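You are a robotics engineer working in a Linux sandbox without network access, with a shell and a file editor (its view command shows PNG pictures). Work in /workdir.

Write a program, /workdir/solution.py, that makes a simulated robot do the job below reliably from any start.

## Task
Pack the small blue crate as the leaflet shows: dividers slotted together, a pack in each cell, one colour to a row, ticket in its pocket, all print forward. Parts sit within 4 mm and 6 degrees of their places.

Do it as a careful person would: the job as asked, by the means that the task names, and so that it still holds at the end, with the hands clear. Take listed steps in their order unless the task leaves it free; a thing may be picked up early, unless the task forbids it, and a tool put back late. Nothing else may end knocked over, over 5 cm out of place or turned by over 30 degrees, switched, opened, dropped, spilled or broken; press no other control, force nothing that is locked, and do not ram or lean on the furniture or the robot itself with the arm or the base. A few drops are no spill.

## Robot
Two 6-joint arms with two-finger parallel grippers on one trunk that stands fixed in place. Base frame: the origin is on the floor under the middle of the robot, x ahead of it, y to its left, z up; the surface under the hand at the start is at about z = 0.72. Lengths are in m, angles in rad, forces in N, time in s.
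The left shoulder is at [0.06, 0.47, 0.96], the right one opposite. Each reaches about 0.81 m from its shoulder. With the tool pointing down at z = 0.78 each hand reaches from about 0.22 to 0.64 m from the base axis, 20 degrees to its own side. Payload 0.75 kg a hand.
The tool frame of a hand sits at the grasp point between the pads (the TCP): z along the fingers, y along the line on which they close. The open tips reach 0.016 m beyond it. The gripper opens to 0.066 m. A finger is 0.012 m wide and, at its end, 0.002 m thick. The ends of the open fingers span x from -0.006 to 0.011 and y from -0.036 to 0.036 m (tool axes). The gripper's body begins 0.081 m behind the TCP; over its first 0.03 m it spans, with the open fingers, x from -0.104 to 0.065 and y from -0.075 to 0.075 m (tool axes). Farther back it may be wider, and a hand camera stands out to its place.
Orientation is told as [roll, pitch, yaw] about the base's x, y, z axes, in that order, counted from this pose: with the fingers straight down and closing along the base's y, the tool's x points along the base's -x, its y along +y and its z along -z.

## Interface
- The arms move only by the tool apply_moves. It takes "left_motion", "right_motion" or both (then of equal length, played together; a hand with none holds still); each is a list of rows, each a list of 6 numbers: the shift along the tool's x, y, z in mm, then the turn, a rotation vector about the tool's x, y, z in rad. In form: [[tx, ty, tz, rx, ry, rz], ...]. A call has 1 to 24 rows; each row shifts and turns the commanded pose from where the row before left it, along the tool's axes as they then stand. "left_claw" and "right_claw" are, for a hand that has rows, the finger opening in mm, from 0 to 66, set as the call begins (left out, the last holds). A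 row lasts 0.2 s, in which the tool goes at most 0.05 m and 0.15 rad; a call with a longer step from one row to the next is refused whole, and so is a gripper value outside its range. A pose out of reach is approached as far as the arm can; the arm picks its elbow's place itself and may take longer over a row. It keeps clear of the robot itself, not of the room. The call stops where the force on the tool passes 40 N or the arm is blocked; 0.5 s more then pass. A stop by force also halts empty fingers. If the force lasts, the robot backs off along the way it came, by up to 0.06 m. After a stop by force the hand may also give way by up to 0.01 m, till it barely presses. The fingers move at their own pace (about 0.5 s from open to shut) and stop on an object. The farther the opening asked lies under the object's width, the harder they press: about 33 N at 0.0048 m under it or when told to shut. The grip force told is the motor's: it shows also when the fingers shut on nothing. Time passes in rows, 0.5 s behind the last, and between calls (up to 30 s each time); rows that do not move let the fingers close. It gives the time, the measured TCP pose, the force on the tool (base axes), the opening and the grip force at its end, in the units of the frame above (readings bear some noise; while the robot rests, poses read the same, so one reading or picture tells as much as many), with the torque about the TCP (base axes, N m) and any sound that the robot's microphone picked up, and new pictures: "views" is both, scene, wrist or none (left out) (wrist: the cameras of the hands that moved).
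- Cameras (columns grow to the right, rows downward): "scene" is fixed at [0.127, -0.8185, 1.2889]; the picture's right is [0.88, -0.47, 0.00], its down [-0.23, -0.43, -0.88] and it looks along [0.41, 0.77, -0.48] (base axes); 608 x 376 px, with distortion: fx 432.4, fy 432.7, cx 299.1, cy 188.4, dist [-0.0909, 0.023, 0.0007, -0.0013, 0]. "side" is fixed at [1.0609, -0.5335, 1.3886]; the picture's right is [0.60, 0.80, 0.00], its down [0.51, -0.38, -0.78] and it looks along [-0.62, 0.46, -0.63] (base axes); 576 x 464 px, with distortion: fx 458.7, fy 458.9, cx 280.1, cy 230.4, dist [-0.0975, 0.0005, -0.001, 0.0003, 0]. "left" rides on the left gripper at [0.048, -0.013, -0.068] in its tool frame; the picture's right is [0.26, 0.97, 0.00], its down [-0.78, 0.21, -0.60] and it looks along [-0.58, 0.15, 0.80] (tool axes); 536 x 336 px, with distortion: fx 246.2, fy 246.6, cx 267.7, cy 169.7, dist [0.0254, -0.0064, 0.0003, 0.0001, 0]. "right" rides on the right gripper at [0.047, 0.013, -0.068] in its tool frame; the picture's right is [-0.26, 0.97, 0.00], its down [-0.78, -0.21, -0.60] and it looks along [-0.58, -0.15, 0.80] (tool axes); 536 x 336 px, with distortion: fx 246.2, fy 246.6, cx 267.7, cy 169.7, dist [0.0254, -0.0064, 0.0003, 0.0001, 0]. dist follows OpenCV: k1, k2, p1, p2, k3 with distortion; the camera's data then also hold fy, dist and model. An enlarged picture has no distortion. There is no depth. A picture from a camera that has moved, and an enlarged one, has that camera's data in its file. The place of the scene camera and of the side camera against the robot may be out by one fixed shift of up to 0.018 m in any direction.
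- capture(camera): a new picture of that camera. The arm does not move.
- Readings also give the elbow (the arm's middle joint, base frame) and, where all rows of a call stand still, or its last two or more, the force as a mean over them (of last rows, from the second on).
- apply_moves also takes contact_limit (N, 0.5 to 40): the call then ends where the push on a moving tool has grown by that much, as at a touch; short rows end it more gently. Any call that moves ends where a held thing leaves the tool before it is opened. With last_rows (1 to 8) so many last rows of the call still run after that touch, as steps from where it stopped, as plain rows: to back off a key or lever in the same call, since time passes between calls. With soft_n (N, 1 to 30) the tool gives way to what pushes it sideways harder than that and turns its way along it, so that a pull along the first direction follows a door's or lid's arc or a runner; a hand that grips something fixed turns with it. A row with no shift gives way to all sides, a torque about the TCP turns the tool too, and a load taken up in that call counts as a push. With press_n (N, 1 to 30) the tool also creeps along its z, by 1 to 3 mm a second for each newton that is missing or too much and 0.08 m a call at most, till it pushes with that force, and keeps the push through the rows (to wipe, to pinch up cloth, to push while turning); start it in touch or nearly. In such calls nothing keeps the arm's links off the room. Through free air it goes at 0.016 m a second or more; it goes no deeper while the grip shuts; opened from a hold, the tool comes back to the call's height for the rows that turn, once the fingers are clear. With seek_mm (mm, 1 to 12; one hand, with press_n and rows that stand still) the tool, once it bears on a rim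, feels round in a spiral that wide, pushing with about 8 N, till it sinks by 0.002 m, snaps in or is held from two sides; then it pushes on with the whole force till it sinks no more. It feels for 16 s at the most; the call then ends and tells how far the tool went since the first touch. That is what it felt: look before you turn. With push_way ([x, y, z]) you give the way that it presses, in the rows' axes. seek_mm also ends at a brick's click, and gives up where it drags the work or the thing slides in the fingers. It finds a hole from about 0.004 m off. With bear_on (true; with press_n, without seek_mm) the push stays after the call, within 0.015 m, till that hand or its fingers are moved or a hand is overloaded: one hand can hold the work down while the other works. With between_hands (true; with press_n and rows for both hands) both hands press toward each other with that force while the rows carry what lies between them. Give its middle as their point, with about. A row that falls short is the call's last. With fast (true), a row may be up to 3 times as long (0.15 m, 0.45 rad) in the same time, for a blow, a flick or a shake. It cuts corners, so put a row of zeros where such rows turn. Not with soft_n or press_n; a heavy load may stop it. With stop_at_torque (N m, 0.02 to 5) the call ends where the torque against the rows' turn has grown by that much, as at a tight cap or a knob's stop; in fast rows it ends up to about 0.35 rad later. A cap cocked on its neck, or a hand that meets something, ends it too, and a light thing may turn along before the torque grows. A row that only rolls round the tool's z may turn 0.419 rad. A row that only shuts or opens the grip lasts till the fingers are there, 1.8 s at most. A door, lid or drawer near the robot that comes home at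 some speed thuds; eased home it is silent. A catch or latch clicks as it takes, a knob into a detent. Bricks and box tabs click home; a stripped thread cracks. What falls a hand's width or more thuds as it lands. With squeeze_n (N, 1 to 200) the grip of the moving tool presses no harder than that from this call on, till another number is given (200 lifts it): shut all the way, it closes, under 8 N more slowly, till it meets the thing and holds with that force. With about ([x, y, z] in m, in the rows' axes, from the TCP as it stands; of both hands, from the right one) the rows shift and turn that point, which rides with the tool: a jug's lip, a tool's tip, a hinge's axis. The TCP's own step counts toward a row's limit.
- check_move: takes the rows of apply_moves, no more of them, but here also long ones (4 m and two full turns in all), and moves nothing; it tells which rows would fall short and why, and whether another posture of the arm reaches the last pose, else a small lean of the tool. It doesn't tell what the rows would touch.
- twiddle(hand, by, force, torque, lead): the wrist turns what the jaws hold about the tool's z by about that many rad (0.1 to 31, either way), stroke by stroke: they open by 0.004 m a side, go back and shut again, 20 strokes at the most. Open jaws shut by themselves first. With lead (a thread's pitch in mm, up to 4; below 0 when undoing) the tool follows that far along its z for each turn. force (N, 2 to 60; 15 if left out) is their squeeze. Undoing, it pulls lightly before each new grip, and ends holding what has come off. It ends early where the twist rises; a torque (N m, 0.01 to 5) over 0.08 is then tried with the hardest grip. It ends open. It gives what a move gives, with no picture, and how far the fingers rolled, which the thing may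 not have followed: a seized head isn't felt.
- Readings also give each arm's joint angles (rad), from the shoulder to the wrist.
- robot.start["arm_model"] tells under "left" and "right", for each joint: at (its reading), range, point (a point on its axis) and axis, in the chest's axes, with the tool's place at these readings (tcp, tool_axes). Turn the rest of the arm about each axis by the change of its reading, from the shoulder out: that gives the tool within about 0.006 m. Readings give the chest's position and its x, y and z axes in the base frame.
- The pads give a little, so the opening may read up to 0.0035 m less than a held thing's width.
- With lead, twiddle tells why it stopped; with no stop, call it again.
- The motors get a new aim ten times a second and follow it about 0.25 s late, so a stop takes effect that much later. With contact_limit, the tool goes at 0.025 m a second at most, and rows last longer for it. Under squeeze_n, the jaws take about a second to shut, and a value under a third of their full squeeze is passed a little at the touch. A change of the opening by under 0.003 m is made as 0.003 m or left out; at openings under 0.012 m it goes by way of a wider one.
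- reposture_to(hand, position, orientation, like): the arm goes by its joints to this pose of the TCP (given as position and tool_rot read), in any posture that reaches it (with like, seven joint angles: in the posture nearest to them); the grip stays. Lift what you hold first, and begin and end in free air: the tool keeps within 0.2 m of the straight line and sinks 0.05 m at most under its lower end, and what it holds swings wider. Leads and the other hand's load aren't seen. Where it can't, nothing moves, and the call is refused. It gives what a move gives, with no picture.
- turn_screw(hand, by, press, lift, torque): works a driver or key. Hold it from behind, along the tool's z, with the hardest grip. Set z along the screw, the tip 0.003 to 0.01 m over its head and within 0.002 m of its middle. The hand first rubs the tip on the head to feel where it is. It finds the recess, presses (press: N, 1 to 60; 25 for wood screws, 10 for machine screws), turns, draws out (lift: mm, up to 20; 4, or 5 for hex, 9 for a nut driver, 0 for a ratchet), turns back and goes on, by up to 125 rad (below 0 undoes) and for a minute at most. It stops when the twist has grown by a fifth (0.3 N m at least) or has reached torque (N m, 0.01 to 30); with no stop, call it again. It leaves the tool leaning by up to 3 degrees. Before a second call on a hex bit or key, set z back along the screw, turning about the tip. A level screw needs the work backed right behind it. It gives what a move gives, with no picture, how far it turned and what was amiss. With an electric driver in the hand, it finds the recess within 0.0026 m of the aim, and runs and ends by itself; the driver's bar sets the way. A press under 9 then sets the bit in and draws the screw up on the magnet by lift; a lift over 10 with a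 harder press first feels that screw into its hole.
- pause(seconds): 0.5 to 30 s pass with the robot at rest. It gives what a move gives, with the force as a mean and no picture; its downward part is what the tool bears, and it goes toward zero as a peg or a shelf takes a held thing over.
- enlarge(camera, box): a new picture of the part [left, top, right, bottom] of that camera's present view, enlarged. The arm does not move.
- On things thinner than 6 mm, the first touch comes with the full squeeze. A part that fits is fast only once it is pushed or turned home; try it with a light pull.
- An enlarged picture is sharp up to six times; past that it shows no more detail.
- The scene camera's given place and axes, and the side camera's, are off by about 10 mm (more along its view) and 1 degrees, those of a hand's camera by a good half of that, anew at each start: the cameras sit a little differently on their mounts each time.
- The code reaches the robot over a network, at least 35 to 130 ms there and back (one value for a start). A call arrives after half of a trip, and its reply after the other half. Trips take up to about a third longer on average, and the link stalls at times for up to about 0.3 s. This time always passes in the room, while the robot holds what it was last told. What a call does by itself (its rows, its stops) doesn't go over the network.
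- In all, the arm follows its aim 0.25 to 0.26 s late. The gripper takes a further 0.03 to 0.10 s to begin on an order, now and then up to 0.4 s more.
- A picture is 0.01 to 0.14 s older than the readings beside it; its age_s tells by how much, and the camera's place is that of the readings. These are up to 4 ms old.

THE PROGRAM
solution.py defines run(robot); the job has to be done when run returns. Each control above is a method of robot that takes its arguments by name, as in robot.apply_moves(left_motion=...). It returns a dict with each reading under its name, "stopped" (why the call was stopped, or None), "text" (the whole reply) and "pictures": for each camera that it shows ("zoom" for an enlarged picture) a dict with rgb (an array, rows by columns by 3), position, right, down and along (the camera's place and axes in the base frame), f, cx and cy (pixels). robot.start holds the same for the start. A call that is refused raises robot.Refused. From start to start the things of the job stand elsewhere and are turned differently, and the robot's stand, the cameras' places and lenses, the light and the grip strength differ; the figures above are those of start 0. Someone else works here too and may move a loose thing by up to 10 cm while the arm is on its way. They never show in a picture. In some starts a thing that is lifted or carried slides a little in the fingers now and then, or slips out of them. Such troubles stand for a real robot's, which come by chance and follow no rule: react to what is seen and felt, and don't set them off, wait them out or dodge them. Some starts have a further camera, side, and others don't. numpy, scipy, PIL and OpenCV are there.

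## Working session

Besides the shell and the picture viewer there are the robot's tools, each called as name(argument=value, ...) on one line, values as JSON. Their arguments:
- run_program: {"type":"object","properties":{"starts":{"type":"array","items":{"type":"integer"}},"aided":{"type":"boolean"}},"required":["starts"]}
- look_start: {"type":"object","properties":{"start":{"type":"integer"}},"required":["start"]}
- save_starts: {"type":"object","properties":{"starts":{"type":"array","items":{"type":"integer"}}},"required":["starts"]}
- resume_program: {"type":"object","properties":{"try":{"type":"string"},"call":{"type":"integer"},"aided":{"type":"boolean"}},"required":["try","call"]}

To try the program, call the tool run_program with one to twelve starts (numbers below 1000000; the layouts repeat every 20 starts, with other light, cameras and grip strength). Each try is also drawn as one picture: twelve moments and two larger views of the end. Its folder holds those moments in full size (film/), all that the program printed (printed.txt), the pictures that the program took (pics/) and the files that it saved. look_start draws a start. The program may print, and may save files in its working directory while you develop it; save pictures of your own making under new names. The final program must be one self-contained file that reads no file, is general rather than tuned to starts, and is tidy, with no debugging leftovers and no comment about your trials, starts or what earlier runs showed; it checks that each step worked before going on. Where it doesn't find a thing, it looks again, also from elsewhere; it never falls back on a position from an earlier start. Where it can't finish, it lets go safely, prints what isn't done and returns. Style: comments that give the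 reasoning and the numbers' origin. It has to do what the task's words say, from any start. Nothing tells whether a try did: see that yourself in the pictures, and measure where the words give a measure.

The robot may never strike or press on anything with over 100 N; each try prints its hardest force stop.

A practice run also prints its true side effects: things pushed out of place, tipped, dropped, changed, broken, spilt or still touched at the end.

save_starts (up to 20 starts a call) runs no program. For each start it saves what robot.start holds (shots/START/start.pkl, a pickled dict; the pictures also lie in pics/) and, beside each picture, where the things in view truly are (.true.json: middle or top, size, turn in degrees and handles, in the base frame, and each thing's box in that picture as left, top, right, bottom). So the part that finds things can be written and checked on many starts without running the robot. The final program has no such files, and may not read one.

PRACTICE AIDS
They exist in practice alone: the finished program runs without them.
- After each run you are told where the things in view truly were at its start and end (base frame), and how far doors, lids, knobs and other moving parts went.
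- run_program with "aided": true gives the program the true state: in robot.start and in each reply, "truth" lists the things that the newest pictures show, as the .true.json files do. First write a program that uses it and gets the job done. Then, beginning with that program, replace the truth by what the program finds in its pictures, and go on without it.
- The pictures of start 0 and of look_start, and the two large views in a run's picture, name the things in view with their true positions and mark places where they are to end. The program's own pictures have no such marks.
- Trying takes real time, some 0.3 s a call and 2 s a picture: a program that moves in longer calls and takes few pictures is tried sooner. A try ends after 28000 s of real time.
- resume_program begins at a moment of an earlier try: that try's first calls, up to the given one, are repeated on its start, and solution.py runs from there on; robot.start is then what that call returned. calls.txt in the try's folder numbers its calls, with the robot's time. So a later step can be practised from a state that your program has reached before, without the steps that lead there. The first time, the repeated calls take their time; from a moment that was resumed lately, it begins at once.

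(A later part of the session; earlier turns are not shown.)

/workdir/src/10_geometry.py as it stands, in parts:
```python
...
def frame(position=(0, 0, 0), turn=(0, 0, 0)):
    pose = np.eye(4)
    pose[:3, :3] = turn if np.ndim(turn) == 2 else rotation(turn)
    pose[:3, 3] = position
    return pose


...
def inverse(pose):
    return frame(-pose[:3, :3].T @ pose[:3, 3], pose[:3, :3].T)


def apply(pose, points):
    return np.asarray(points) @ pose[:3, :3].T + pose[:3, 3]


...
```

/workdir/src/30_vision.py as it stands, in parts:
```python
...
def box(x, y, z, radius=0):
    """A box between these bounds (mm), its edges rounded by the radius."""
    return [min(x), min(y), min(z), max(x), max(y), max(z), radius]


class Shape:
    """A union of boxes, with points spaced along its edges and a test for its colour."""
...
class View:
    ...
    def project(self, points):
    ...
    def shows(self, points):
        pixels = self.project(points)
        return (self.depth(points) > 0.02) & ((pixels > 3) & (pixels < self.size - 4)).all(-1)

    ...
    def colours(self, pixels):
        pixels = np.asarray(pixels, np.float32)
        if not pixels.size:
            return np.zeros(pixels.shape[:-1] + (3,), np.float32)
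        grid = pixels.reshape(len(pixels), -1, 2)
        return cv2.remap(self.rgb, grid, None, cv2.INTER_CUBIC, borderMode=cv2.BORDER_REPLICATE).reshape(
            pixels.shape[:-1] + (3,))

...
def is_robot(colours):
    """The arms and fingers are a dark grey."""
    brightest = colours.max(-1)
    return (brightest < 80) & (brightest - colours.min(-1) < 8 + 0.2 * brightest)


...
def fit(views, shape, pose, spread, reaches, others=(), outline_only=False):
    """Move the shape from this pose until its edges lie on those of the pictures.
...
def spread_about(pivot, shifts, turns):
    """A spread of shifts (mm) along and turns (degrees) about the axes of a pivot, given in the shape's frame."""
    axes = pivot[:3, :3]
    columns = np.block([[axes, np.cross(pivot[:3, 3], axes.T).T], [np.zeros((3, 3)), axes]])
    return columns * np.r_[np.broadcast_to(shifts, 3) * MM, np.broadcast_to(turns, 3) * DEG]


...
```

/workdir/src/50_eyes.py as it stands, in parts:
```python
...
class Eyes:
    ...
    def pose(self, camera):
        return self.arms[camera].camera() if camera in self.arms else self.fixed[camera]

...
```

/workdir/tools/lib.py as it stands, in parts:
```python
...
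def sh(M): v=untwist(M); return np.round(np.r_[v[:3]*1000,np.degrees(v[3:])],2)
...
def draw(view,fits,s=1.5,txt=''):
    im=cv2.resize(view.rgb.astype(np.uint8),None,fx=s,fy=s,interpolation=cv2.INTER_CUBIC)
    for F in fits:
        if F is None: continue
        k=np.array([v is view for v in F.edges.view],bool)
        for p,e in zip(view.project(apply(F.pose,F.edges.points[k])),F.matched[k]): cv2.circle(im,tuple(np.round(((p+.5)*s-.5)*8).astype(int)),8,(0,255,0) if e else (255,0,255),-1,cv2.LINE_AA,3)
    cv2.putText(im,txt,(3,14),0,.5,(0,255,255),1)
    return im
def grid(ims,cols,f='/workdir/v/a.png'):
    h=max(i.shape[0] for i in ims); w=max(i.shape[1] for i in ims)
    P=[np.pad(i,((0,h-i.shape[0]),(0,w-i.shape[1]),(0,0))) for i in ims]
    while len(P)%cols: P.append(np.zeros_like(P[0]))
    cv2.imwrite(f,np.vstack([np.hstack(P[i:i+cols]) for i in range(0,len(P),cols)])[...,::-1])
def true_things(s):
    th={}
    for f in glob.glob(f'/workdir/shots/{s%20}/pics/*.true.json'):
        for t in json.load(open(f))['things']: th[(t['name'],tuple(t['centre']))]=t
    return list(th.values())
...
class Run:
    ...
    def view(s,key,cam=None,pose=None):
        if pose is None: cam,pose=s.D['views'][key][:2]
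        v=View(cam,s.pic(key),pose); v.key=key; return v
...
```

```bash
cd /workdir && cat src/50_eyes.py exp/debug.py exp/e7.py tools/lib.py tools/ed.py
```

```text
# ---------------------------------------------------------------------------
# Cameras and calibration
# ---------------------------------------------------------------------------

Shot = collections.namedtuple("Shot", "view arm angles")


def fit_camera(view, crate, doubt, reaches, others=()):
    """The crate as a camera sees it that may be off by so many mm, and by a quarter as many degrees."""
    return fit([view], CRATE, crate, spread_about(inverse(crate) @ view.pose, doubt, doubt / 4), reaches, others)


def spot_crate(view, middle, radius):
    """The crate in a single picture whose camera pose is only roughly known, or None."""
    # The windows all look alike, so they are painted over until the outline is found.
    blue = is_blue(view.rgb).astype(np.uint8)
    outlines = cv2.findContours(blue, cv2.RETR_EXTERNAL, cv2.CHAIN_APPROX_SIMPLE)[0]
    solid = cv2.erode(cv2.drawContours(blue, outlines, -1, 1, cv2.FILLED), np.ones((3, 3)))
    plain = view.repainted(np.where(solid[..., None], (40, 90, 170), view.rgb))
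    found = []
    for x, y, yaw in search_upright([plain], crate_edge, CRATE_LINES, middle, radius, 8 * MM, 3):
        rough = fit([plain], CRATE_HULL, upright(x, y, TABLE, yaw), spread_about(np.eye(4), 15, 4),
                    (40, 25, 14, 8), outline_only=True)
        found.append(fit([view], CRATE, rough.pose, spread_about(np.eye(4), 4, 1), (5, 3, 2)))
        if found[-1].share > 0.55:
            break
    return max((one for one in found if one.share > 0.3 and one.count > 200), key=lambda one: one.share, default=None)


class Eyes:
    """The cameras, and where they truly are."""

    def __init__(self, link, arms):
        self.link, self.arms = link, arms
        self.pictures = link.robot.start["pictures"]
        self.fixed = {name: told_pose(picture) for name, picture in self.pictures.items() if name not in arms}

    def pose(self, camera):
        return self.arms[camera].camera() if camera in self.arms else self.fixed[camera]

    def look(self, camera, points=None):
        """A new picture; where points are given, enlarged as far as shows them all."""
        whole = View(camera, self.pictures[camera], self.pose(camera))
        if points is not None:
            pixels = np.clip(whole.project(points), 0, whole.size)
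            size = whole.size * max(1 / 6, *(np.ptp(pixels, axis=0) + 12) / whole.size)
            if size[0] < 0.8 * whole.size[0]:
                corner = np.clip((pixels.min(0) + pixels.max(0) - size) / 2, 0, whole.size - size)
                reply = self.link.call("enlarge", camera=camera, box=[*map(round, np.r_[corner, corner + size])])
                return View(camera, reply["pictures"]["zoom"], whole.pose)
        picture = self.link.call("capture", camera=camera)["pictures"][camera]
        return View(camera, picture, self.pose(camera))

    def park(self, arm):
        arm.travel(frame([0.32, 0.5 * arm.outward, 1.06]) @ DOWN)

    def first_sight(self):
        """The crate's rough pose: from the pictures at hand, else from above the table."""
        middle = np.array([0.42, 0.0])
        for camera, picture in self.pictures.items():
            found = spot_crate(View(camera, picture, self.pose(camera)), middle, 0.5)
            if found:
                return found.pose
        for arm, other in itertools.permutations(self.arms.values()):
            self.park(other)
            for y in arm.outward * np.array([0.05, 0.25]):
                arm.travel(arm.looking(np.array([0.28, y + 0.1 * arm.outward, 1.15]), np.array([0.42, y, TABLE]), 0))
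                found = spot_crate(self.look(arm.side), middle, 0.5)
                if found:
                    return found.pose
        raise Trouble("the crate was not found")

    def calibration_poses(self, arm, crate, random, count=11):
        """Poses high over the table that show the crate, with joint angles as unlike each other as can be."""
        target, poses = apply(crate, [0, 0, 0.06]), []
        for _ in range(4000):
            eye = np.array([random.uniform(0.18, target[0] + 0.03), arm.outward * random.uniform(-0.12, 0.42),
                            random.uniform(1.0, 1.16)])
            pose = arm.looking(eye, target + random.normal(0, 0.02, 3), random.uniform(-np.pi, np.pi))
            wrist = apply(pose, [0, 0, -arm.hand])
            if (-pose[2, 2] > np.cos(42 * DEG) and pose[2, 3] > 0.95 and 0.27 < np.linalg.norm(eye - target) < 0.5
                    and wrist[0] < target[0] + 0.03 and np.linalg.norm((wrist - arm.shoulder)[:2]) > 0.24
                    and arm.reaches(pose)):
                poses.append(pose)
        if len(poses) < count:
            raise Trouble(f"the {arm.side} hand can't get a view of the crate")
        angles = arm.backward(np.array(poses))
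        scaled, chosen = angles / angles.std(0), [angles[:, 5].argmin(), angles[:, 5].argmax()]
        while len(chosen) < count:
            chosen.append(np.linalg.norm(scaled[:, None] - scaled[chosen], axis=2).min(1).argmax())
        return [poses[k] for k in sorted(chosen, key=lambda k: angles[k, 5])]

    def calibrate(self, crate, random):
        """Find each arm's errors from its camera's views of the crate; gives the crate's pose."""
        shots = []
        for arm, other in itertools.permutations(self.arms.values()):
            self.park(other)
            for pose in self.calibration_poses(arm, crate, random):
                arm.travel(pose)
                shots.append(Shot(self.look(arm.side), arm, arm.angles()))
        # Alone, a view can be out by a window's width. Together they place each camera well enough to rule that out.
        crate, _ = self.adjust(crate, shots, [spot_crate(shot.view, crate[:2, 3], 0.3) for shot in shots], 1)
        for doubt, reaches in ((0.3, (6, 4, 2)), (0.1, (4, 2)), (0, (3, 2))):
            # Only the pocket tells the crate's front from its back.
            ways = [(pose, [fit_camera(shot.view, pose, 0.7 + 4 * doubt, reaches) for shot in shots])
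                    for pose in (crate, crate @ HALF_TURN)]
            crate, found = max(ways, key=lambda way: sum(one.share for one in way[1]))
            crate, agreeing = self.adjust(crate, shots, found, doubt)
        if min(agreeing.count(arm) for arm in self.arms.values()) < 9:
            raise Trouble("the views of the crate don't agree")
        return crate

    def adjust(self, crate, shots, found, doubt):
        """Set the arms' errors so that all views agree on the crate. Gives its pose and the arms of those that do."""
        sightings = []
        for shot, one in zip(shots, found):
            if one and one.count > 150:
                # The readings' own steps come to about 0.4 mm and 0.1 degrees at the hand.
                loose = np.c_[spread_about(inverse(one.pose) @ shot.view.pose, 0.4, 0.1),
                              spread_about(np.eye(4), 4 * doubt, 2 * doubt)]
                weight = np.linalg.inv(np.linalg.cholesky(one.covariance + loose @ loose.T))
                sightings.append((shot, inverse(shot.view.pose) @ facing_like(one.pose, crate), weight))

        def unpack(values):
            errors = dict(zip(self.arms.values(), values[3:].reshape(2, 4, 6) * ARM_DOUBT))
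            return upright(values[0], values[1], TABLE, values[2]), errors

        def misses(values):
            pose, errors = unpack(values)
            return np.reshape([weight @ untwist(inverse(shot.arm.camera_at(shot.angles, errors[shot.arm]) @ seen) @ pose)
                               for shot, seen, weight in sightings], (-1, 6))

        def tempered(values):
            rows = misses(values)
            squares = (rows ** 2).sum(1, keepdims=True) / 9 + 1e-9
            return np.r_[(rows * np.sqrt(np.log1p(squares) / squares)).ravel(), values[3:], values[:3] - first[:3]]

        first = np.r_[crate[:2, 3], yaw_of(crate), np.ravel([arm.errors / ARM_DOUBT for arm in self.arms.values()])]
        best = least_squares(tempered, first, ftol=1e-3).x
        crate, errors = unpack(best)
        for shot in shots:
            shot.arm.errors = errors[shot.arm]
            shot.view.pose = shot.arm.camera_at(shot.angles, shot.arm.errors)
        return crate, [shot.arm for (shot, *_), miss in zip(sightings, misses(best)) if np.linalg.norm(miss) < 4]



import pickle, time, traceback
DBG=dict(calls=[],fits=[],views={},ev=[]); _n=[0]
def _sh(M): v=untwist(M); return ' '.join('%.1f'%x for x in np.r_[v[:3]*1000,np.degrees(v[3:])])
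def _name(s):
    for k,v in globals().items():
        if v is s: return k
        if getattr(v,'shape',None) is s: return k+'.shape'
        if getattr(v,'solid',None) is s: return k+'.solid'
def say(*a): print('[%d]'%_n[0],*a)
def _wrap(owner,name):
    def deco(f):
        old=owner[name] if isinstance(owner,dict) else getattr(owner,name)
        new=lambda *a,**k:f(old,*a,**k)
        if isinstance(owner,dict): owner[name]=new
        else: setattr(owner,name,new)
    return deco
@_wrap(Link,'call')
def _(old,s,name,**k):
    r=old(s,name,**k); _n[0]+=1
    DBG['calls'].append((_n[0],name,k,{a:b for a,b in r.items() if a!='pictures'}))
    if r.get('stopped'): say('STOPPED',r['stopped'])
    for l in r['text'].split('\n'):
        if 'sound' in l or 'heard' in l: say('SOUND',l)
    return r
@_wrap(View,'__init__')
def _(old,s,camera,picture,pose):
    old(s,camera,picture,pose); s.n=_n[0]; s.key=(0,camera)
@_wrap(Eyes,'look')
def _(old,s,camera,*a,**k):
    v=old(s,camera,*a,**k); v.key=(_n[0],'zoom' if DBG['calls'][-1][1]=='enlarge' else camera); DBG['views'][v.key]=(camera,v.pose.copy(),{h:a.tool() for h,a in s.arms.items()}); return v
@_wrap(globals(),'fit')
def _(old,views,shape,pose,spread,reaches,others=(),outline_only=False):
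    F=old(views,shape,pose,spread,reaches,others,outline_only)
    DBG['fits'].append(dict(n=_n[0],views=[(v.key,v.camera,v.pose.copy()) for v in views],shape=_name(shape),pose=pose,spread=spread,reaches=reaches,others=[(_name(s),p) for s,p in others],outline_only=outline_only,out=F.pose,share=F.share,count=F.count))
    return F
def dump(): pickle.dump(DBG,open('dbg.pkl','wb'))
@_wrap(Link,'__init__')
def _(old,s,robot):
    old(s,robot); DBG['start']={a:b for a,b in robot.start.items() if a!='pictures'}; DBG['cams']=list(robot.start['pictures'])
def run(robot):
    L=Link(robot); arms={h:Arm(L,h) for h in('right','left')}; E=Eyes(L,arms)
    try:
        C=E.first_sight(); C,views=E.calibrate(C,np.random.default_rng(0)); say('crate',_sh(C),len(views))
        DBG['crate']=C; DBG['errors']={h:a.errors for h,a in arms.items()}
        for h,dx,dy,z in(('left',-.04,.35,.86),('right',.02,-.29,.8)):
            A=arms[h]; t=np.array([C[0,3]+dx,C[1,3]+dy,z]); DBG[h]=[]
            for e,o,yaw in(((-.14,.08,.24),(-.02,.05),0),((-.14,-.08,.24),(-.02,-.05),0),((-.03,0,.24),(.05,0),0),((0,.12,.24),(0,.03),-90),((0,-.0,.24),(0,-.06),-90)):
                A.travel(A.looking(t+np.array(e)*[1,A.outward,1],t+[o[0],o[1]*A.outward,0],yaw*DEG*A.outward)); DBG[h].append(E.look(h).key)
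            A.set_fingers(20); DBG[h+'20']=E.look(h).key; A.set_fingers(66)
            E.park(A)
    finally: dump()
import glob,pickle,json,time,sys,types
for _f in sorted(glob.glob('/workdir/src/*.py')): exec(compile(open(_f).read(),_f,'exec'))
np.set_printoptions(precision=2,suppress=True,linewidth=190)
I4=np.eye(4)
def sh(M): v=untwist(M); return np.round(np.r_[v[:3]*1000,np.degrees(v[3:])],2)
def told(p):
    U,_,V=np.linalg.svd(np.column_stack([p['right'],p['down'],p['along']])); return frame(p['position'],U@V)
def loadpic(f):
    p=json.load(open(f[:-4]+'.json')); p['rgb']=cv2.imread(f)[...,::-1].copy(); return p
def draw(view,fits,s=1.5,txt=''):
    im=cv2.resize(view.rgb.astype(np.uint8),None,fx=s,fy=s,interpolation=cv2.INTER_CUBIC)
    for F in fits:
        if F is None: continue
        k=np.array([v is view for v in F.edges.view],bool)
        for p,e in zip(view.project(apply(F.pose,F.edges.points[k])),F.matched[k]): cv2.circle(im,tuple(np.round(((p+.5)*s-.5)*8).astype(int)),8,(0,255,0) if e else (255,0,255),-1,cv2.LINE_AA,3)
    cv2.putText(im,txt,(3,14),0,.5,(0,255,255),1)
    return im
def grid(ims,cols,f='/workdir/v/a.png'):
    h=max(i.shape[0] for i in ims); w=max(i.shape[1] for i in ims)
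    P=[np.pad(i,((0,h-i.shape[0]),(0,w-i.shape[1]),(0,0))) for i in ims]
    while len(P)%cols: P.append(np.zeros_like(P[0]))
    cv2.imwrite(f,np.vstack([np.hstack(P[i:i+cols]) for i in range(0,len(P),cols)])[...,::-1])
def true_things(s):
    th={}
    for f in glob.glob(f'/workdir/shots/{s%20}/pics/*.true.json'):
        for t in json.load(open(f))['things']: th[(t['name'],tuple(t['centre']))]=t
    return list(th.values())
def true_pose(t):
    return frame([*t['centre'][:2],t['foot_top_z'][0]],[0,0,t['yaw']*DEG])@frame([0,.0045*(t['name']=='small crate'),0])
class Run:
    def __init__(s,name):
        s.dir=sorted(glob.glob(f'/workdir/runs/*{name}'))[-1]; s.start=int(s.dir.split('start')[1]); s.D=pickle.load(open(s.dir+'/dbg.pkl','rb')); s.calls=s.D['calls']; s.fits=s.D['fits']
    def pic(s,key):
        if key[0]==0: return loadpic(f'{s.dir}/pics/000_{key[1]}.png')
        fs=sorted((int(f.split('/')[-1].split('_')[0]),f) for f in glob.glob(s.dir+'/pics/*.png')); fs=[f for n,f in fs if n]
        f=fs[list(s.D['views']).index(key)]; assert key[1] in f.split('/')[-1]; return loadpic(f)
    def view(s,key,cam=None,pose=None):
        if pose is None: cam,pose=s.D['views'][key][:2]
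        v=View(cam,s.pic(key),pose); v.key=key; return v
    def refit(s,f,**k):
        views=[s.view(*v) for v in f['views']]
        a=dict(shape=eval(f['shape']),pose=f['pose'],spread=f['spread'],reaches=f['reaches'],others=[(eval(n),p) for n,p in f['others'] if n],outline_only=f['outline_only']); a.update(k)
        return views,fit(views,**a)
class Replay:
    Refused=KeyError
    def __init__(s,R):
        s.R=R; s.i=0
        s.start=dict(R.D.get('start') or pickle.load(open(f'/workdir/shots/{R.start%20}/start.pkl','rb')))
        if 'start' in R.D: s.start['pictures']={c:R.pic((0,c)) for c in R.D['cams']}
    def nxt(s,name):
        C=s.R.calls
        if name=='apply_moves':
            if s.i<len(C) and C[s.i][1]==name: s.i+=1
            return dict(C[s.i-1][3],stopped=None)
        while C[s.i][1]=='apply_moves': s.i+=1
        n,nm,k,r=C[s.i]; s.i+=1; c='zoom' if nm=='enlarge' else k['camera']
        return dict(r,pictures={c:s.R.pic((n,c))})
    def __getattr__(s,name): return lambda **k:s.nxt(name)
def sub(f,*pairs):
    f=f if '/' in f else __import__('glob').glob(f'/workdir/src/{f}*')[0]; s=open(f).read()
    for a,b in zip(pairs[::2],pairs[1::2]):
        assert s.count(a)==1,(s.count(a),a); s=s.replace(a,b)
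    open(f,'w').write(s)
def between(f,a,b,new):
    f=f if '/' in f else __import__('glob').glob(f'/workdir/src/{f}*')[0]; s=open(f).read()
    assert s.count(a)==1,(s.count(a),a); i=s.index(a); j=s.index(b,i+1) if b else len(s)
    open(f,'w').write(s[:i]+new+s[j:])
```

```bash
cd /workdir && ls runs runs/005_start14/pics | head -120; cat tools/mont.py; cat tools/t6.py; python - <<'E'
import json
d=json.load(open('shots/0/pics/000_scene.true.json'))
for t in d['things']: print({k:v for k,v in t.items() if k!='box'})
print([k for k in d])
E
```

```text
runs:
002_start1
003_start10
004_start14
005_start14
006_start1
006_start10
006_start12
006_start16
006_start4
006_start9
007_start4
008_start0
009_start25
009_start4
009_start48
010_start20
010_start23
010_start38
010_start45
010_start50
010_start59
010_start71
010_start82

runs/005_start14/pics:
000_left.json
000_left.png
000_right.json
000_right.png
000_scene.json
000_scene.png
000_side.json
000_side.png
002_right.json
002_right.png
003_zoom.json
003_zoom.png
004_zoom.json
004_zoom.png
005_zoom.json
005_zoom.png
006_zoom.json
006_zoom.png
008_right.json
008_right.png
009_zoom.json
009_zoom.png
011_right.json
011_right.png
012_zoom.json
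012_zoom.png
014_zoom.json
014_zoom.png
016_right.json
016_right.png
017_zoom.json
017_zoom.png
019_right.json
019_right.png
020_zoom.json
020_zoom.png
023_right.json
023_right.png
024_zoom.json
024_zoom.png
026_right.json
026_right.png
027_zoom.json
027_zoom.png
029_right.json
029_right.png
030_zoom.json
030_zoom.png
033_zoom.json
033_zoom.png
034_zoom.json
034_zoom.png
035_zoom.json
035_zoom.png
036_zoom.json
036_zoom.png
038_left.json
038_left.png
041_left.json
041_left.png
043_left.json
043_left.png
045_left.json
045_left.png
047_left.json
047_left.png
050_left.json
050_left.png
052_left.json
052_left.png
053_zoom.json
053_zoom.png
054_zoom.json
054_zoom.png
057_left.json
057_left.png
058_zoom.json
058_zoom.png
059_zoom.json
059_zoom.png
import sys,cv2,numpy as np
out=sys.argv[1]; cols=int(sys.argv[2]); sc=float(sys.argv[3])
ims=[cv2.imread(f) for f in sys.argv[4:]]
h=max(i.shape[0] for i in ims); w=max(i.shape[1] for i in ims)
P=[]
for f,i in zip(sys.argv[4:],ims):
    p=np.zeros((h,w,3),np.uint8); p[:i.shape[0],:i.shape[1]]=i
    p=cv2.resize(p,None,fx=sc,fy=sc,interpolation=cv2.INTER_AREA if sc<1 else cv2.INTER_CUBIC)
    cv2.putText(p,f.split('/')[-1][:-4],(3,14),0,0.45,(0,255,255),1)
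    P.append(p)
while len(P)%cols: P.append(np.zeros_like(P[0]))
cv2.imwrite(out,np.vstack([np.hstack(P[i:i+cols]) for i in range(0,len(P),cols)]))
from lib import *
out={}
for nm in ('010_start20','010_start23','010_start59','010_start82','010_start38'):
    R=Run(nm); L=Link(Replay(R)); arms={h:Arm(L,h) for h in('right','left')}; E=Eyes(L,arms)
    C=E.calibrate(E.first_sight(),np.random.default_rng(0)); T=true_pose([t for t in true_things(R.start) if t['name']=='small crate'][0])
    o=dict(C=C,things=[(t['name'],C@inverse(T)@true_pose(t)) for t in true_things(R.start)])
    for h in('left','right'):
        o[h]=[]
        for k in R.D[h]+[R.D[h+'20']]:
            v=E.look(h); o[h].append((k,h,v.pose))
        o[h+'mount']=arms[h].mount@twist(arms[h].errors[2])
    out[nm]=o
pickle.dump(out,open('tools/survey.pkl','wb'))
ims=[]
for nm in('010_start23','010_start38'):
    for h in('left','right'): ims+=[Run(nm).pic(k[0])['rgb'] for k in out[nm][h][1:5]]
grid(ims,4)
{'name': 'small crate', 'centre': [0.526, -0.099, 0.764], 'size': [0.292, 0.178, 0.088], 'yaw': -92.0, 'tilt': 0, 'foot_top_z': [0.72, 0.808]}
{'name': 'long divider', 'centre': [0.517, -0.31, 0.765], 'size': [0.274, 0.003, 0.07], 'yaw': 8.0, 'tilt': 0, 'foot_top_z': [0.73, 0.8]}
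{'name': 'short divider', 'centre': [0.528, -0.389, 0.765], 'size': [0.151, 0.003, 0.07], 'yaw': 8.0, 'tilt': 0, 'foot_top_z': [0.73, 0.8]}
{'name': 'long divider', 'centre': [0.522, -0.349, 0.765], 'size': [0.274, 0.003, 0.07], 'yaw': 8.0, 'tilt': 0, 'foot_top_z': [0.73, 0.8]}
{'name': 'short divider', 'centre': [0.533, -0.429, 0.765], 'size': [0.151, 0.003, 0.07], 'yaw': 8.0, 'tilt': 0, 'foot_top_z': [0.73, 0.8]}
{'name': 'order ticket', 'centre': [0.539, -0.469, 0.766], 'size': [0.068, 0.002, 0.072], 'yaw': 8.0, 'tilt': 1, 'foot_top_z': [0.73, 0.802]}
{'name': 'garlic pack', 'centre': [0.439, 0.251, 0.794], 'size': [0.087, 0.042, 0.136], 'yaw': -78.0, 'tilt': 0, 'foot_top_z': [0.726, 0.862]}
{'name': 'garlic pack', 'centre': [0.54, 0.165, 0.794], 'size': [0.087, 0.042, 0.136], 'yaw': -76.0, 'tilt': 0, 'foot_top_z': [0.726, 0.862]}
{'name': 'garlic pack', 'centre': [0.338, 0.336, 0.794], 'size': [0.087, 0.042, 0.136], 'yaw': -79.0, 'tilt': 0, 'foot_top_z': [0.726, 0.862]}
{'name': 'salted pack', 'centre': [0.49, 0.373, 0.794], 'size': [0.087, 0.042, 0.136], 'yaw': -73.0, 'tilt': 0, 'foot_top_z': [0.726, 0.862]}
{'name': 'salted pack', 'centre': [0.388, 0.128, 0.794], 'size': [0.087, 0.042, 0.136], 'yaw': -75.0, 'tilt': 0, 'foot_top_z': [0.726, 0.862]}
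{'name': 'salted pack', 'centre': [0.414, 0.355, 0.794], 'size': [0.087, 0.042, 0.136], 'yaw': -76.0, 'tilt': 0, 'foot_top_z': [0.726, 0.862]}
{'name': 'chilli pack', 'centre': [0.363, 0.232, 0.794], 'size': [0.087, 0.042, 0.136], 'yaw': -73.0, 'tilt': 0, 'foot_top_z': [0.726, 0.862]}
{'name': 'chilli pack', 'centre': [0.464, 0.147, 0.794], 'size': [0.087, 0.042, 0.136], 'yaw': -79.0, 'tilt': 0, 'foot_top_z': [0.726, 0.862]}
{'name': 'chilli pack', 'centre': [0.515, 0.269, 0.794], 'size': [0.087, 0.042, 0.136], 'yaw': -75.0, 'tilt': 0, 'foot_top_z': [0.726, 0.862]}
{'name': 'flavour tray', 'centre': [0.439, 0.251, 0.727], 'size': [0.32, 0.25, 0.015], 'yaw': -76.0, 'tilt': 0, 'foot_top_z': [0.72, 0.735]}
['time_s', 'things']
```

View /workdir/start0/pics/000_side.png

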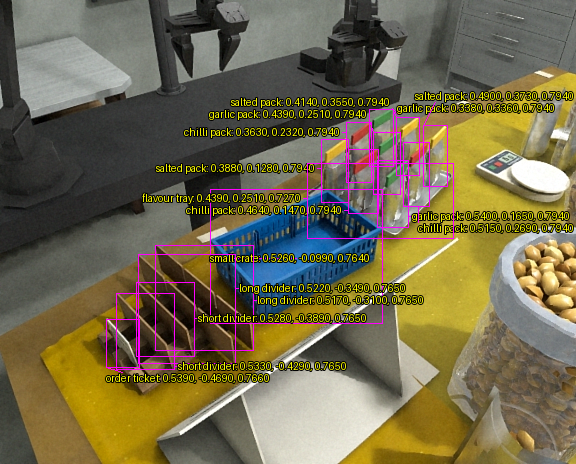

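```bash
cd /workdir && P=runs/005_start14/pics; python tools/mont.py v/a.png 3 1 $P/016_right.png $P/017_zoom.png $P/020_zoom.png $P/024_zoom.png $P/027_zoom.png $P/030_zoom.png $P/052_left.png $P/053_zoom.png $P/054_zoom.png $P/057_left.png $P/058_zoom.png $P/059_zoom.png; python -c "
import cv2;print(cv2.imread('v/a.png').shape)"
```

```text
(1844, 1824, 3)
```

View /workdir/v/a.png

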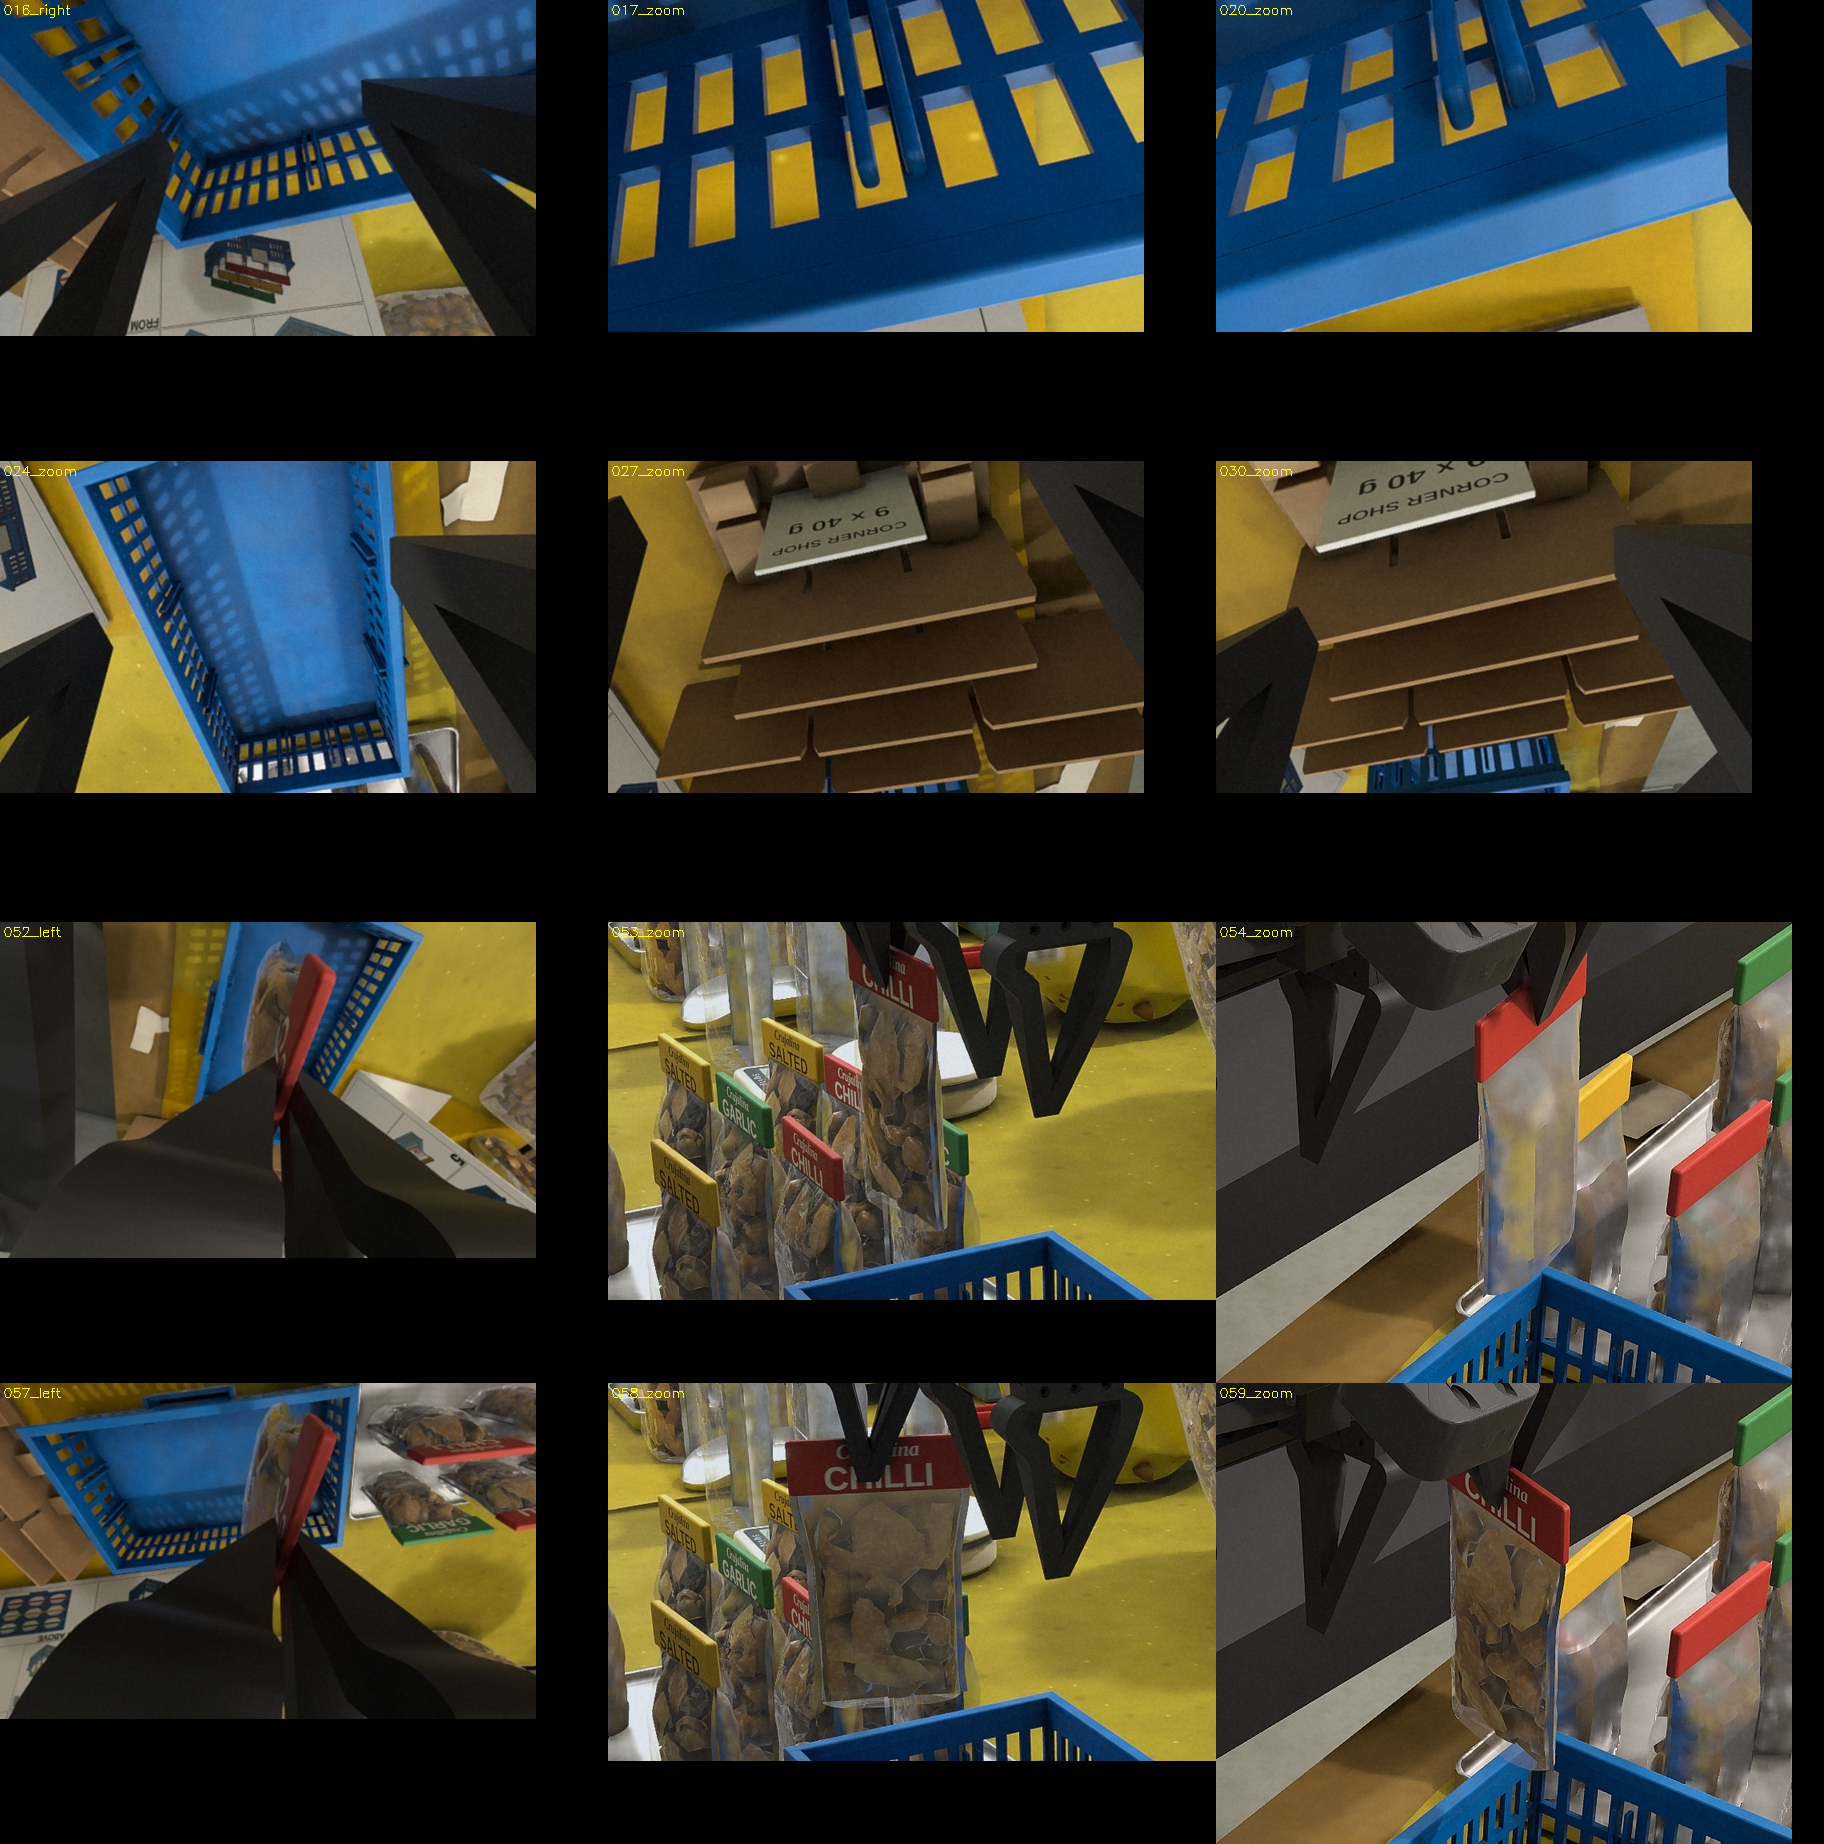

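```bash
cd /workdir && rm tools/m5.pkl && cat > tools/u1.py <<'E'
from lib import *
S=pickle.load(open('tools/survey.pkl','rb'))
anyc=lambda i,o,a,b: np.ones(i.shape[:-1],bool)
HEAD=Shape([box((-43.5,43.5),(-3,3),(108,136),1.5)],anyc,3)
BODY=Shape([box((-43.5,43.5),(-3,3),(108,136),1.5),box((-38,38),(-21,21),(0,70)),box((-39,39),(-12,12),(70,92))])
ims=[]
for nm,o in S.items():
    R=Run(nm); views=[R.view(*k) for k in o['left'][:5]]
    packs=[(n,p) for n,p in o['things'] if 'pack' in n]
    fits=[]
    cols=collections.defaultdict(list)
    for n,p in packs:
        F=fit(views,HEAD,p,spread_about(frame([0,0,.13]),2,1),(4,3,2),[(BODY,q) for m,q in packs if q is not p]); fits.append(F)
        print(nm,n,sh(inverse(p@frame([0,0,.13]))@F.pose@frame([0,0,.13])),round(F.share,2),F.count) if nm.endswith('23') else 0
        for v in views:
            for nme,pts in (('top',[[x,0,.136] for x in np.linspace(-.04,.04,9)]),('front',[[x,-.003,z] for x in (-.04,.04) for z in(.115,.125,.132)])):
                P=apply(F.pose,pts)
                if v.shows(P).all():
                    c=np.median(v.colours(v.project(P)),0)
                    if not is_robot(c): cols[n,nme].append(c)
    print(nm,' | '.join(f'{k[0][:3]} {k[1]} {np.median(c,0).astype(int)}' for k,c in sorted(cols.items())))
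    ims+=[draw(v,fits,1.1) for v in views[1:4]]
grid(ims,3)
E
python tools/u1.py
```

```text
010_start20 chi front [113  98  34] | chi top [96 84 47] | sal front [ 89 123  96] | sal top [113 101  69]
010_start23 garlic pack [0. 0. 0. 0. 0. 0.] 0.0 0
010_start23 garlic pack [-1.76 -2.34 -0.81 -0.34 -0.06  0.09] 0.19 47
010_start23 garlic pack [0. 0. 0. 0. 0. 0.] 0.0 0
010_start23 salted pack [0. 0. 0. 0. 0. 0.] 0.0 0
010_start23 salted pack [-0.    1.02 -0.05  0.01 -0.03  0.08] 0.19 30
010_start23 salted pack [0. 0. 0. 0. 0. 0.] 0.0 0
010_start23 chilli pack [0. 0. 0. 0. 0. 0.] 0.0 0
010_start23 chilli pack [0. 0. 0. 0. 0. 0.] 0.0 0
010_start23 chilli pack [0. 0. 0. 0. 0. 0.] 0.0 0
010_start23 sal front [75 67 38] | sal top [84 77 28]
010_start59 chi front [119 116 101] | chi top [128 116 101] | sal front [147 154 148] | sal top [149 153 151]
010_start82 chi front [136 131  74] | chi top [134 134  88] | gar front [111  97  76] | sal front [129 121  74] | sal top [129 119  60]
010_start38 chi front [157 141  64] | chi top [153 122  59] | gar front [157 147  58] | gar top [177 161  70] | sal front [172 154  63] | sal top [161 142  76]
```

View /workdir/v/a.png

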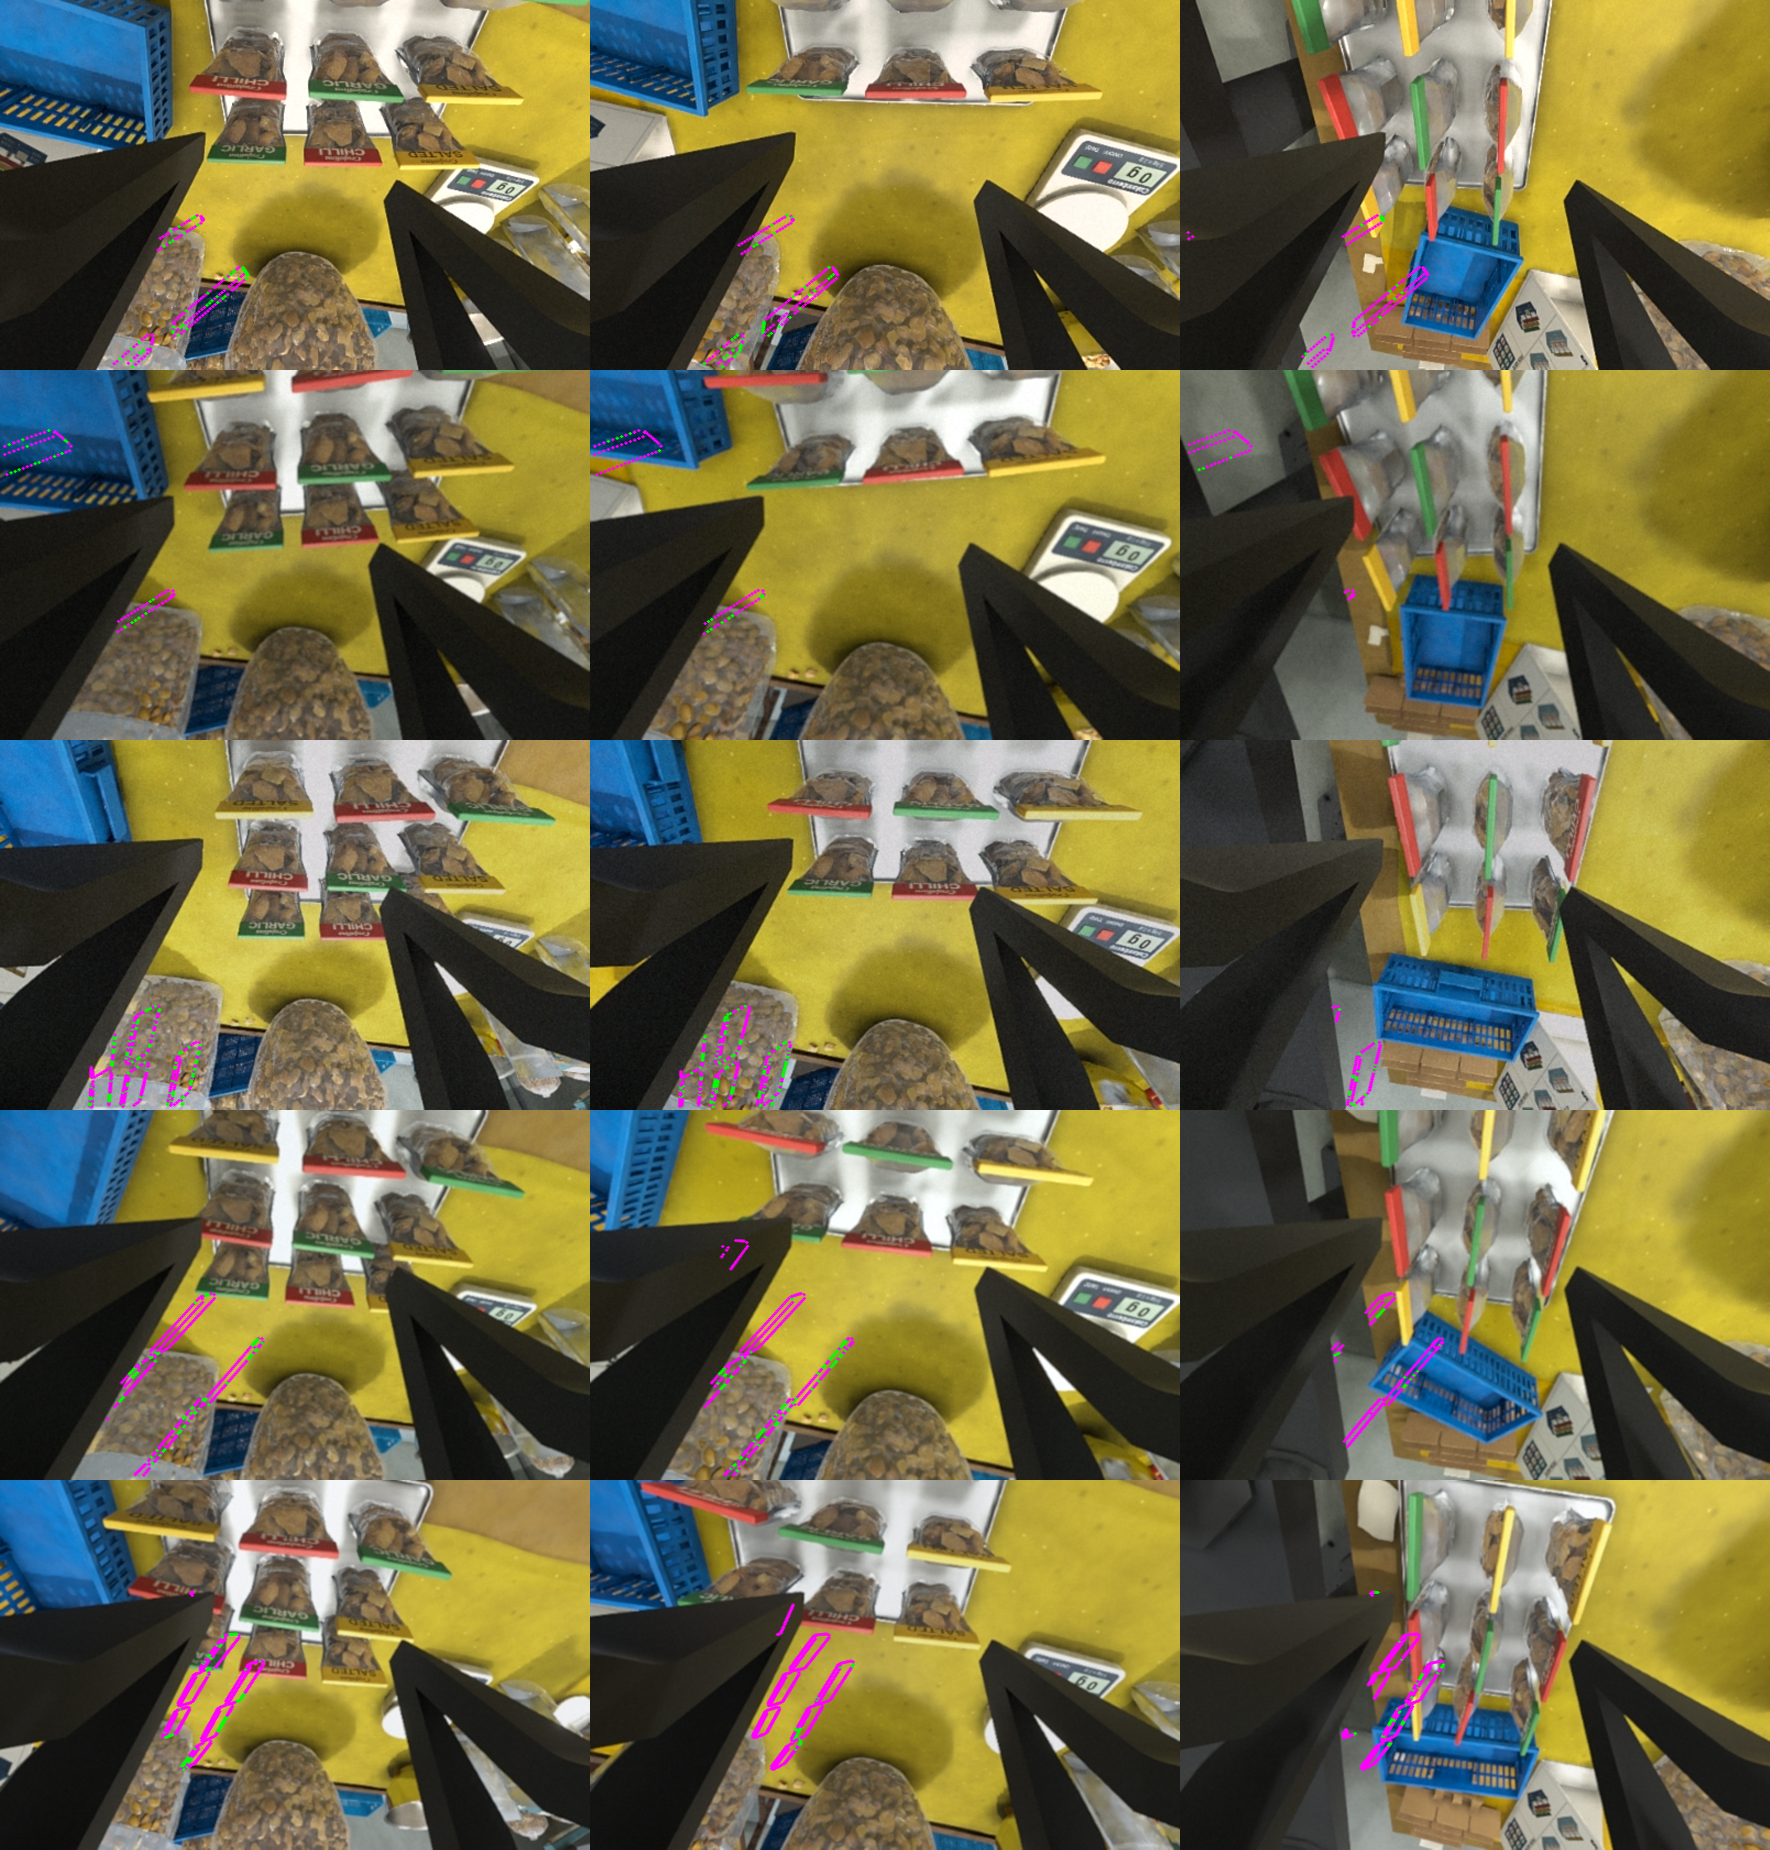

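```bash
cd /workdir && ls runs/010_start20 runs/010_start20/film | head -30; python - <<'E'
import sys; sys.path.insert(0,'tools')
from lib import *
S=pickle.load(open('tools/survey.pkl','rb'))
for nm,o in S.items():
    R=Run(nm); T=[t for t in true_things(R.start) if t['name']=='small crate'][0]
    print(nm,sh(o['C']),T['centre'],T['yaw'], [sh(p) for n,p in o['things'] if 'tray' in n], [t['centre'] for t in true_things(R.start) if 'tray' in t['name']])
E
cat tools/t3.py
```

```text
runs/010_start20:
calls.txt
dbg.pkl
film
film.png
pics
printed.txt
solution.py

runs/010_start20/film:
00_0s.png
01_16s.png
02_31s.png
03_44s.png
04_60s.png
05_75s.png
06_90s.png
07_105s.png
08_120s.png
09_135s.png
10_151s.png
11_166s.png
010_start20 [ 524.97 -101.44  720.      0.      0.    -92.16] [0.526, -0.099, 0.764] -92.0 [array([434.43, 248.96, 720.  ,   0.  ,   0.  , -76.16])] [[0.439, 0.251, 0.727]]
010_start23 [557.24  45.7  720.     0.     0.   -83.11] [0.553, 0.045, 0.764] -83.0 [array([481.42, 400.29, 720.  ,   0.  ,   0.  , -72.11])] [[0.481, 0.4, 0.727]]
010_start59 [ 423.27    8.46  720.      0.      0.   -176.99] [0.424, 0.014, 0.764] -177.0 [array([397.99, 397.95, 720.  ,   0.  ,   0.  , -76.99])] [[0.399, 0.399, 0.727]]
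010_start82 [430.37 -66.93 720.     0.     0.   -24.7 ] [0.424, -0.075, 0.764] -25.0 [array([396.65, 279.82, 720.  ,   0.  ,   0.  , -82.7 ])] [[0.394, 0.276, 0.727]]
010_start38 [409.93  31.94 720.     0.     0.     6.92] [0.409, 0.029, 0.764] 8.0 [array([401.08, 324.7 , 720.  ,   0.  ,   0.  , -84.08])] [[0.394, 0.326, 0.727]]
from lib import *
import lib
old=lib.least_squares; st={}
def ls(f,x,**k):
    r=old(f,x,**k); m=r.fun[:-51].reshape(-1,6); print('  ',np.linalg.norm(m,axis=1).round(1),r.nfev); st['x']=r.x; return r
lib.least_squares=ls
of=lib.fit_camera; S=[]
def fc(*a): F=of(*a); S.append(F.share); return F
lib.fit_camera=fc
for nm in sys.argv[1:]:
    st.clear(); R=Run(nm); L=Link(Replay(R)); arms={h:Arm(L,h) for h in('right','left')}; E=Eyes(L,arms); t=time.time()
    T=true_pose([t for t in true_things(R.start) if t['name']=='small crate'][0])
    try: C=E.calibrate(E.first_sight(),np.random.default_rng(0)); print(nm,sh(inverse(T)@C),time.time()-t,np.sum(S[-44:-22]).round(2),np.sum(S[-22:]).round(2),abs(st['x'][3:]).max())
    except Trouble as e: print(e)
```

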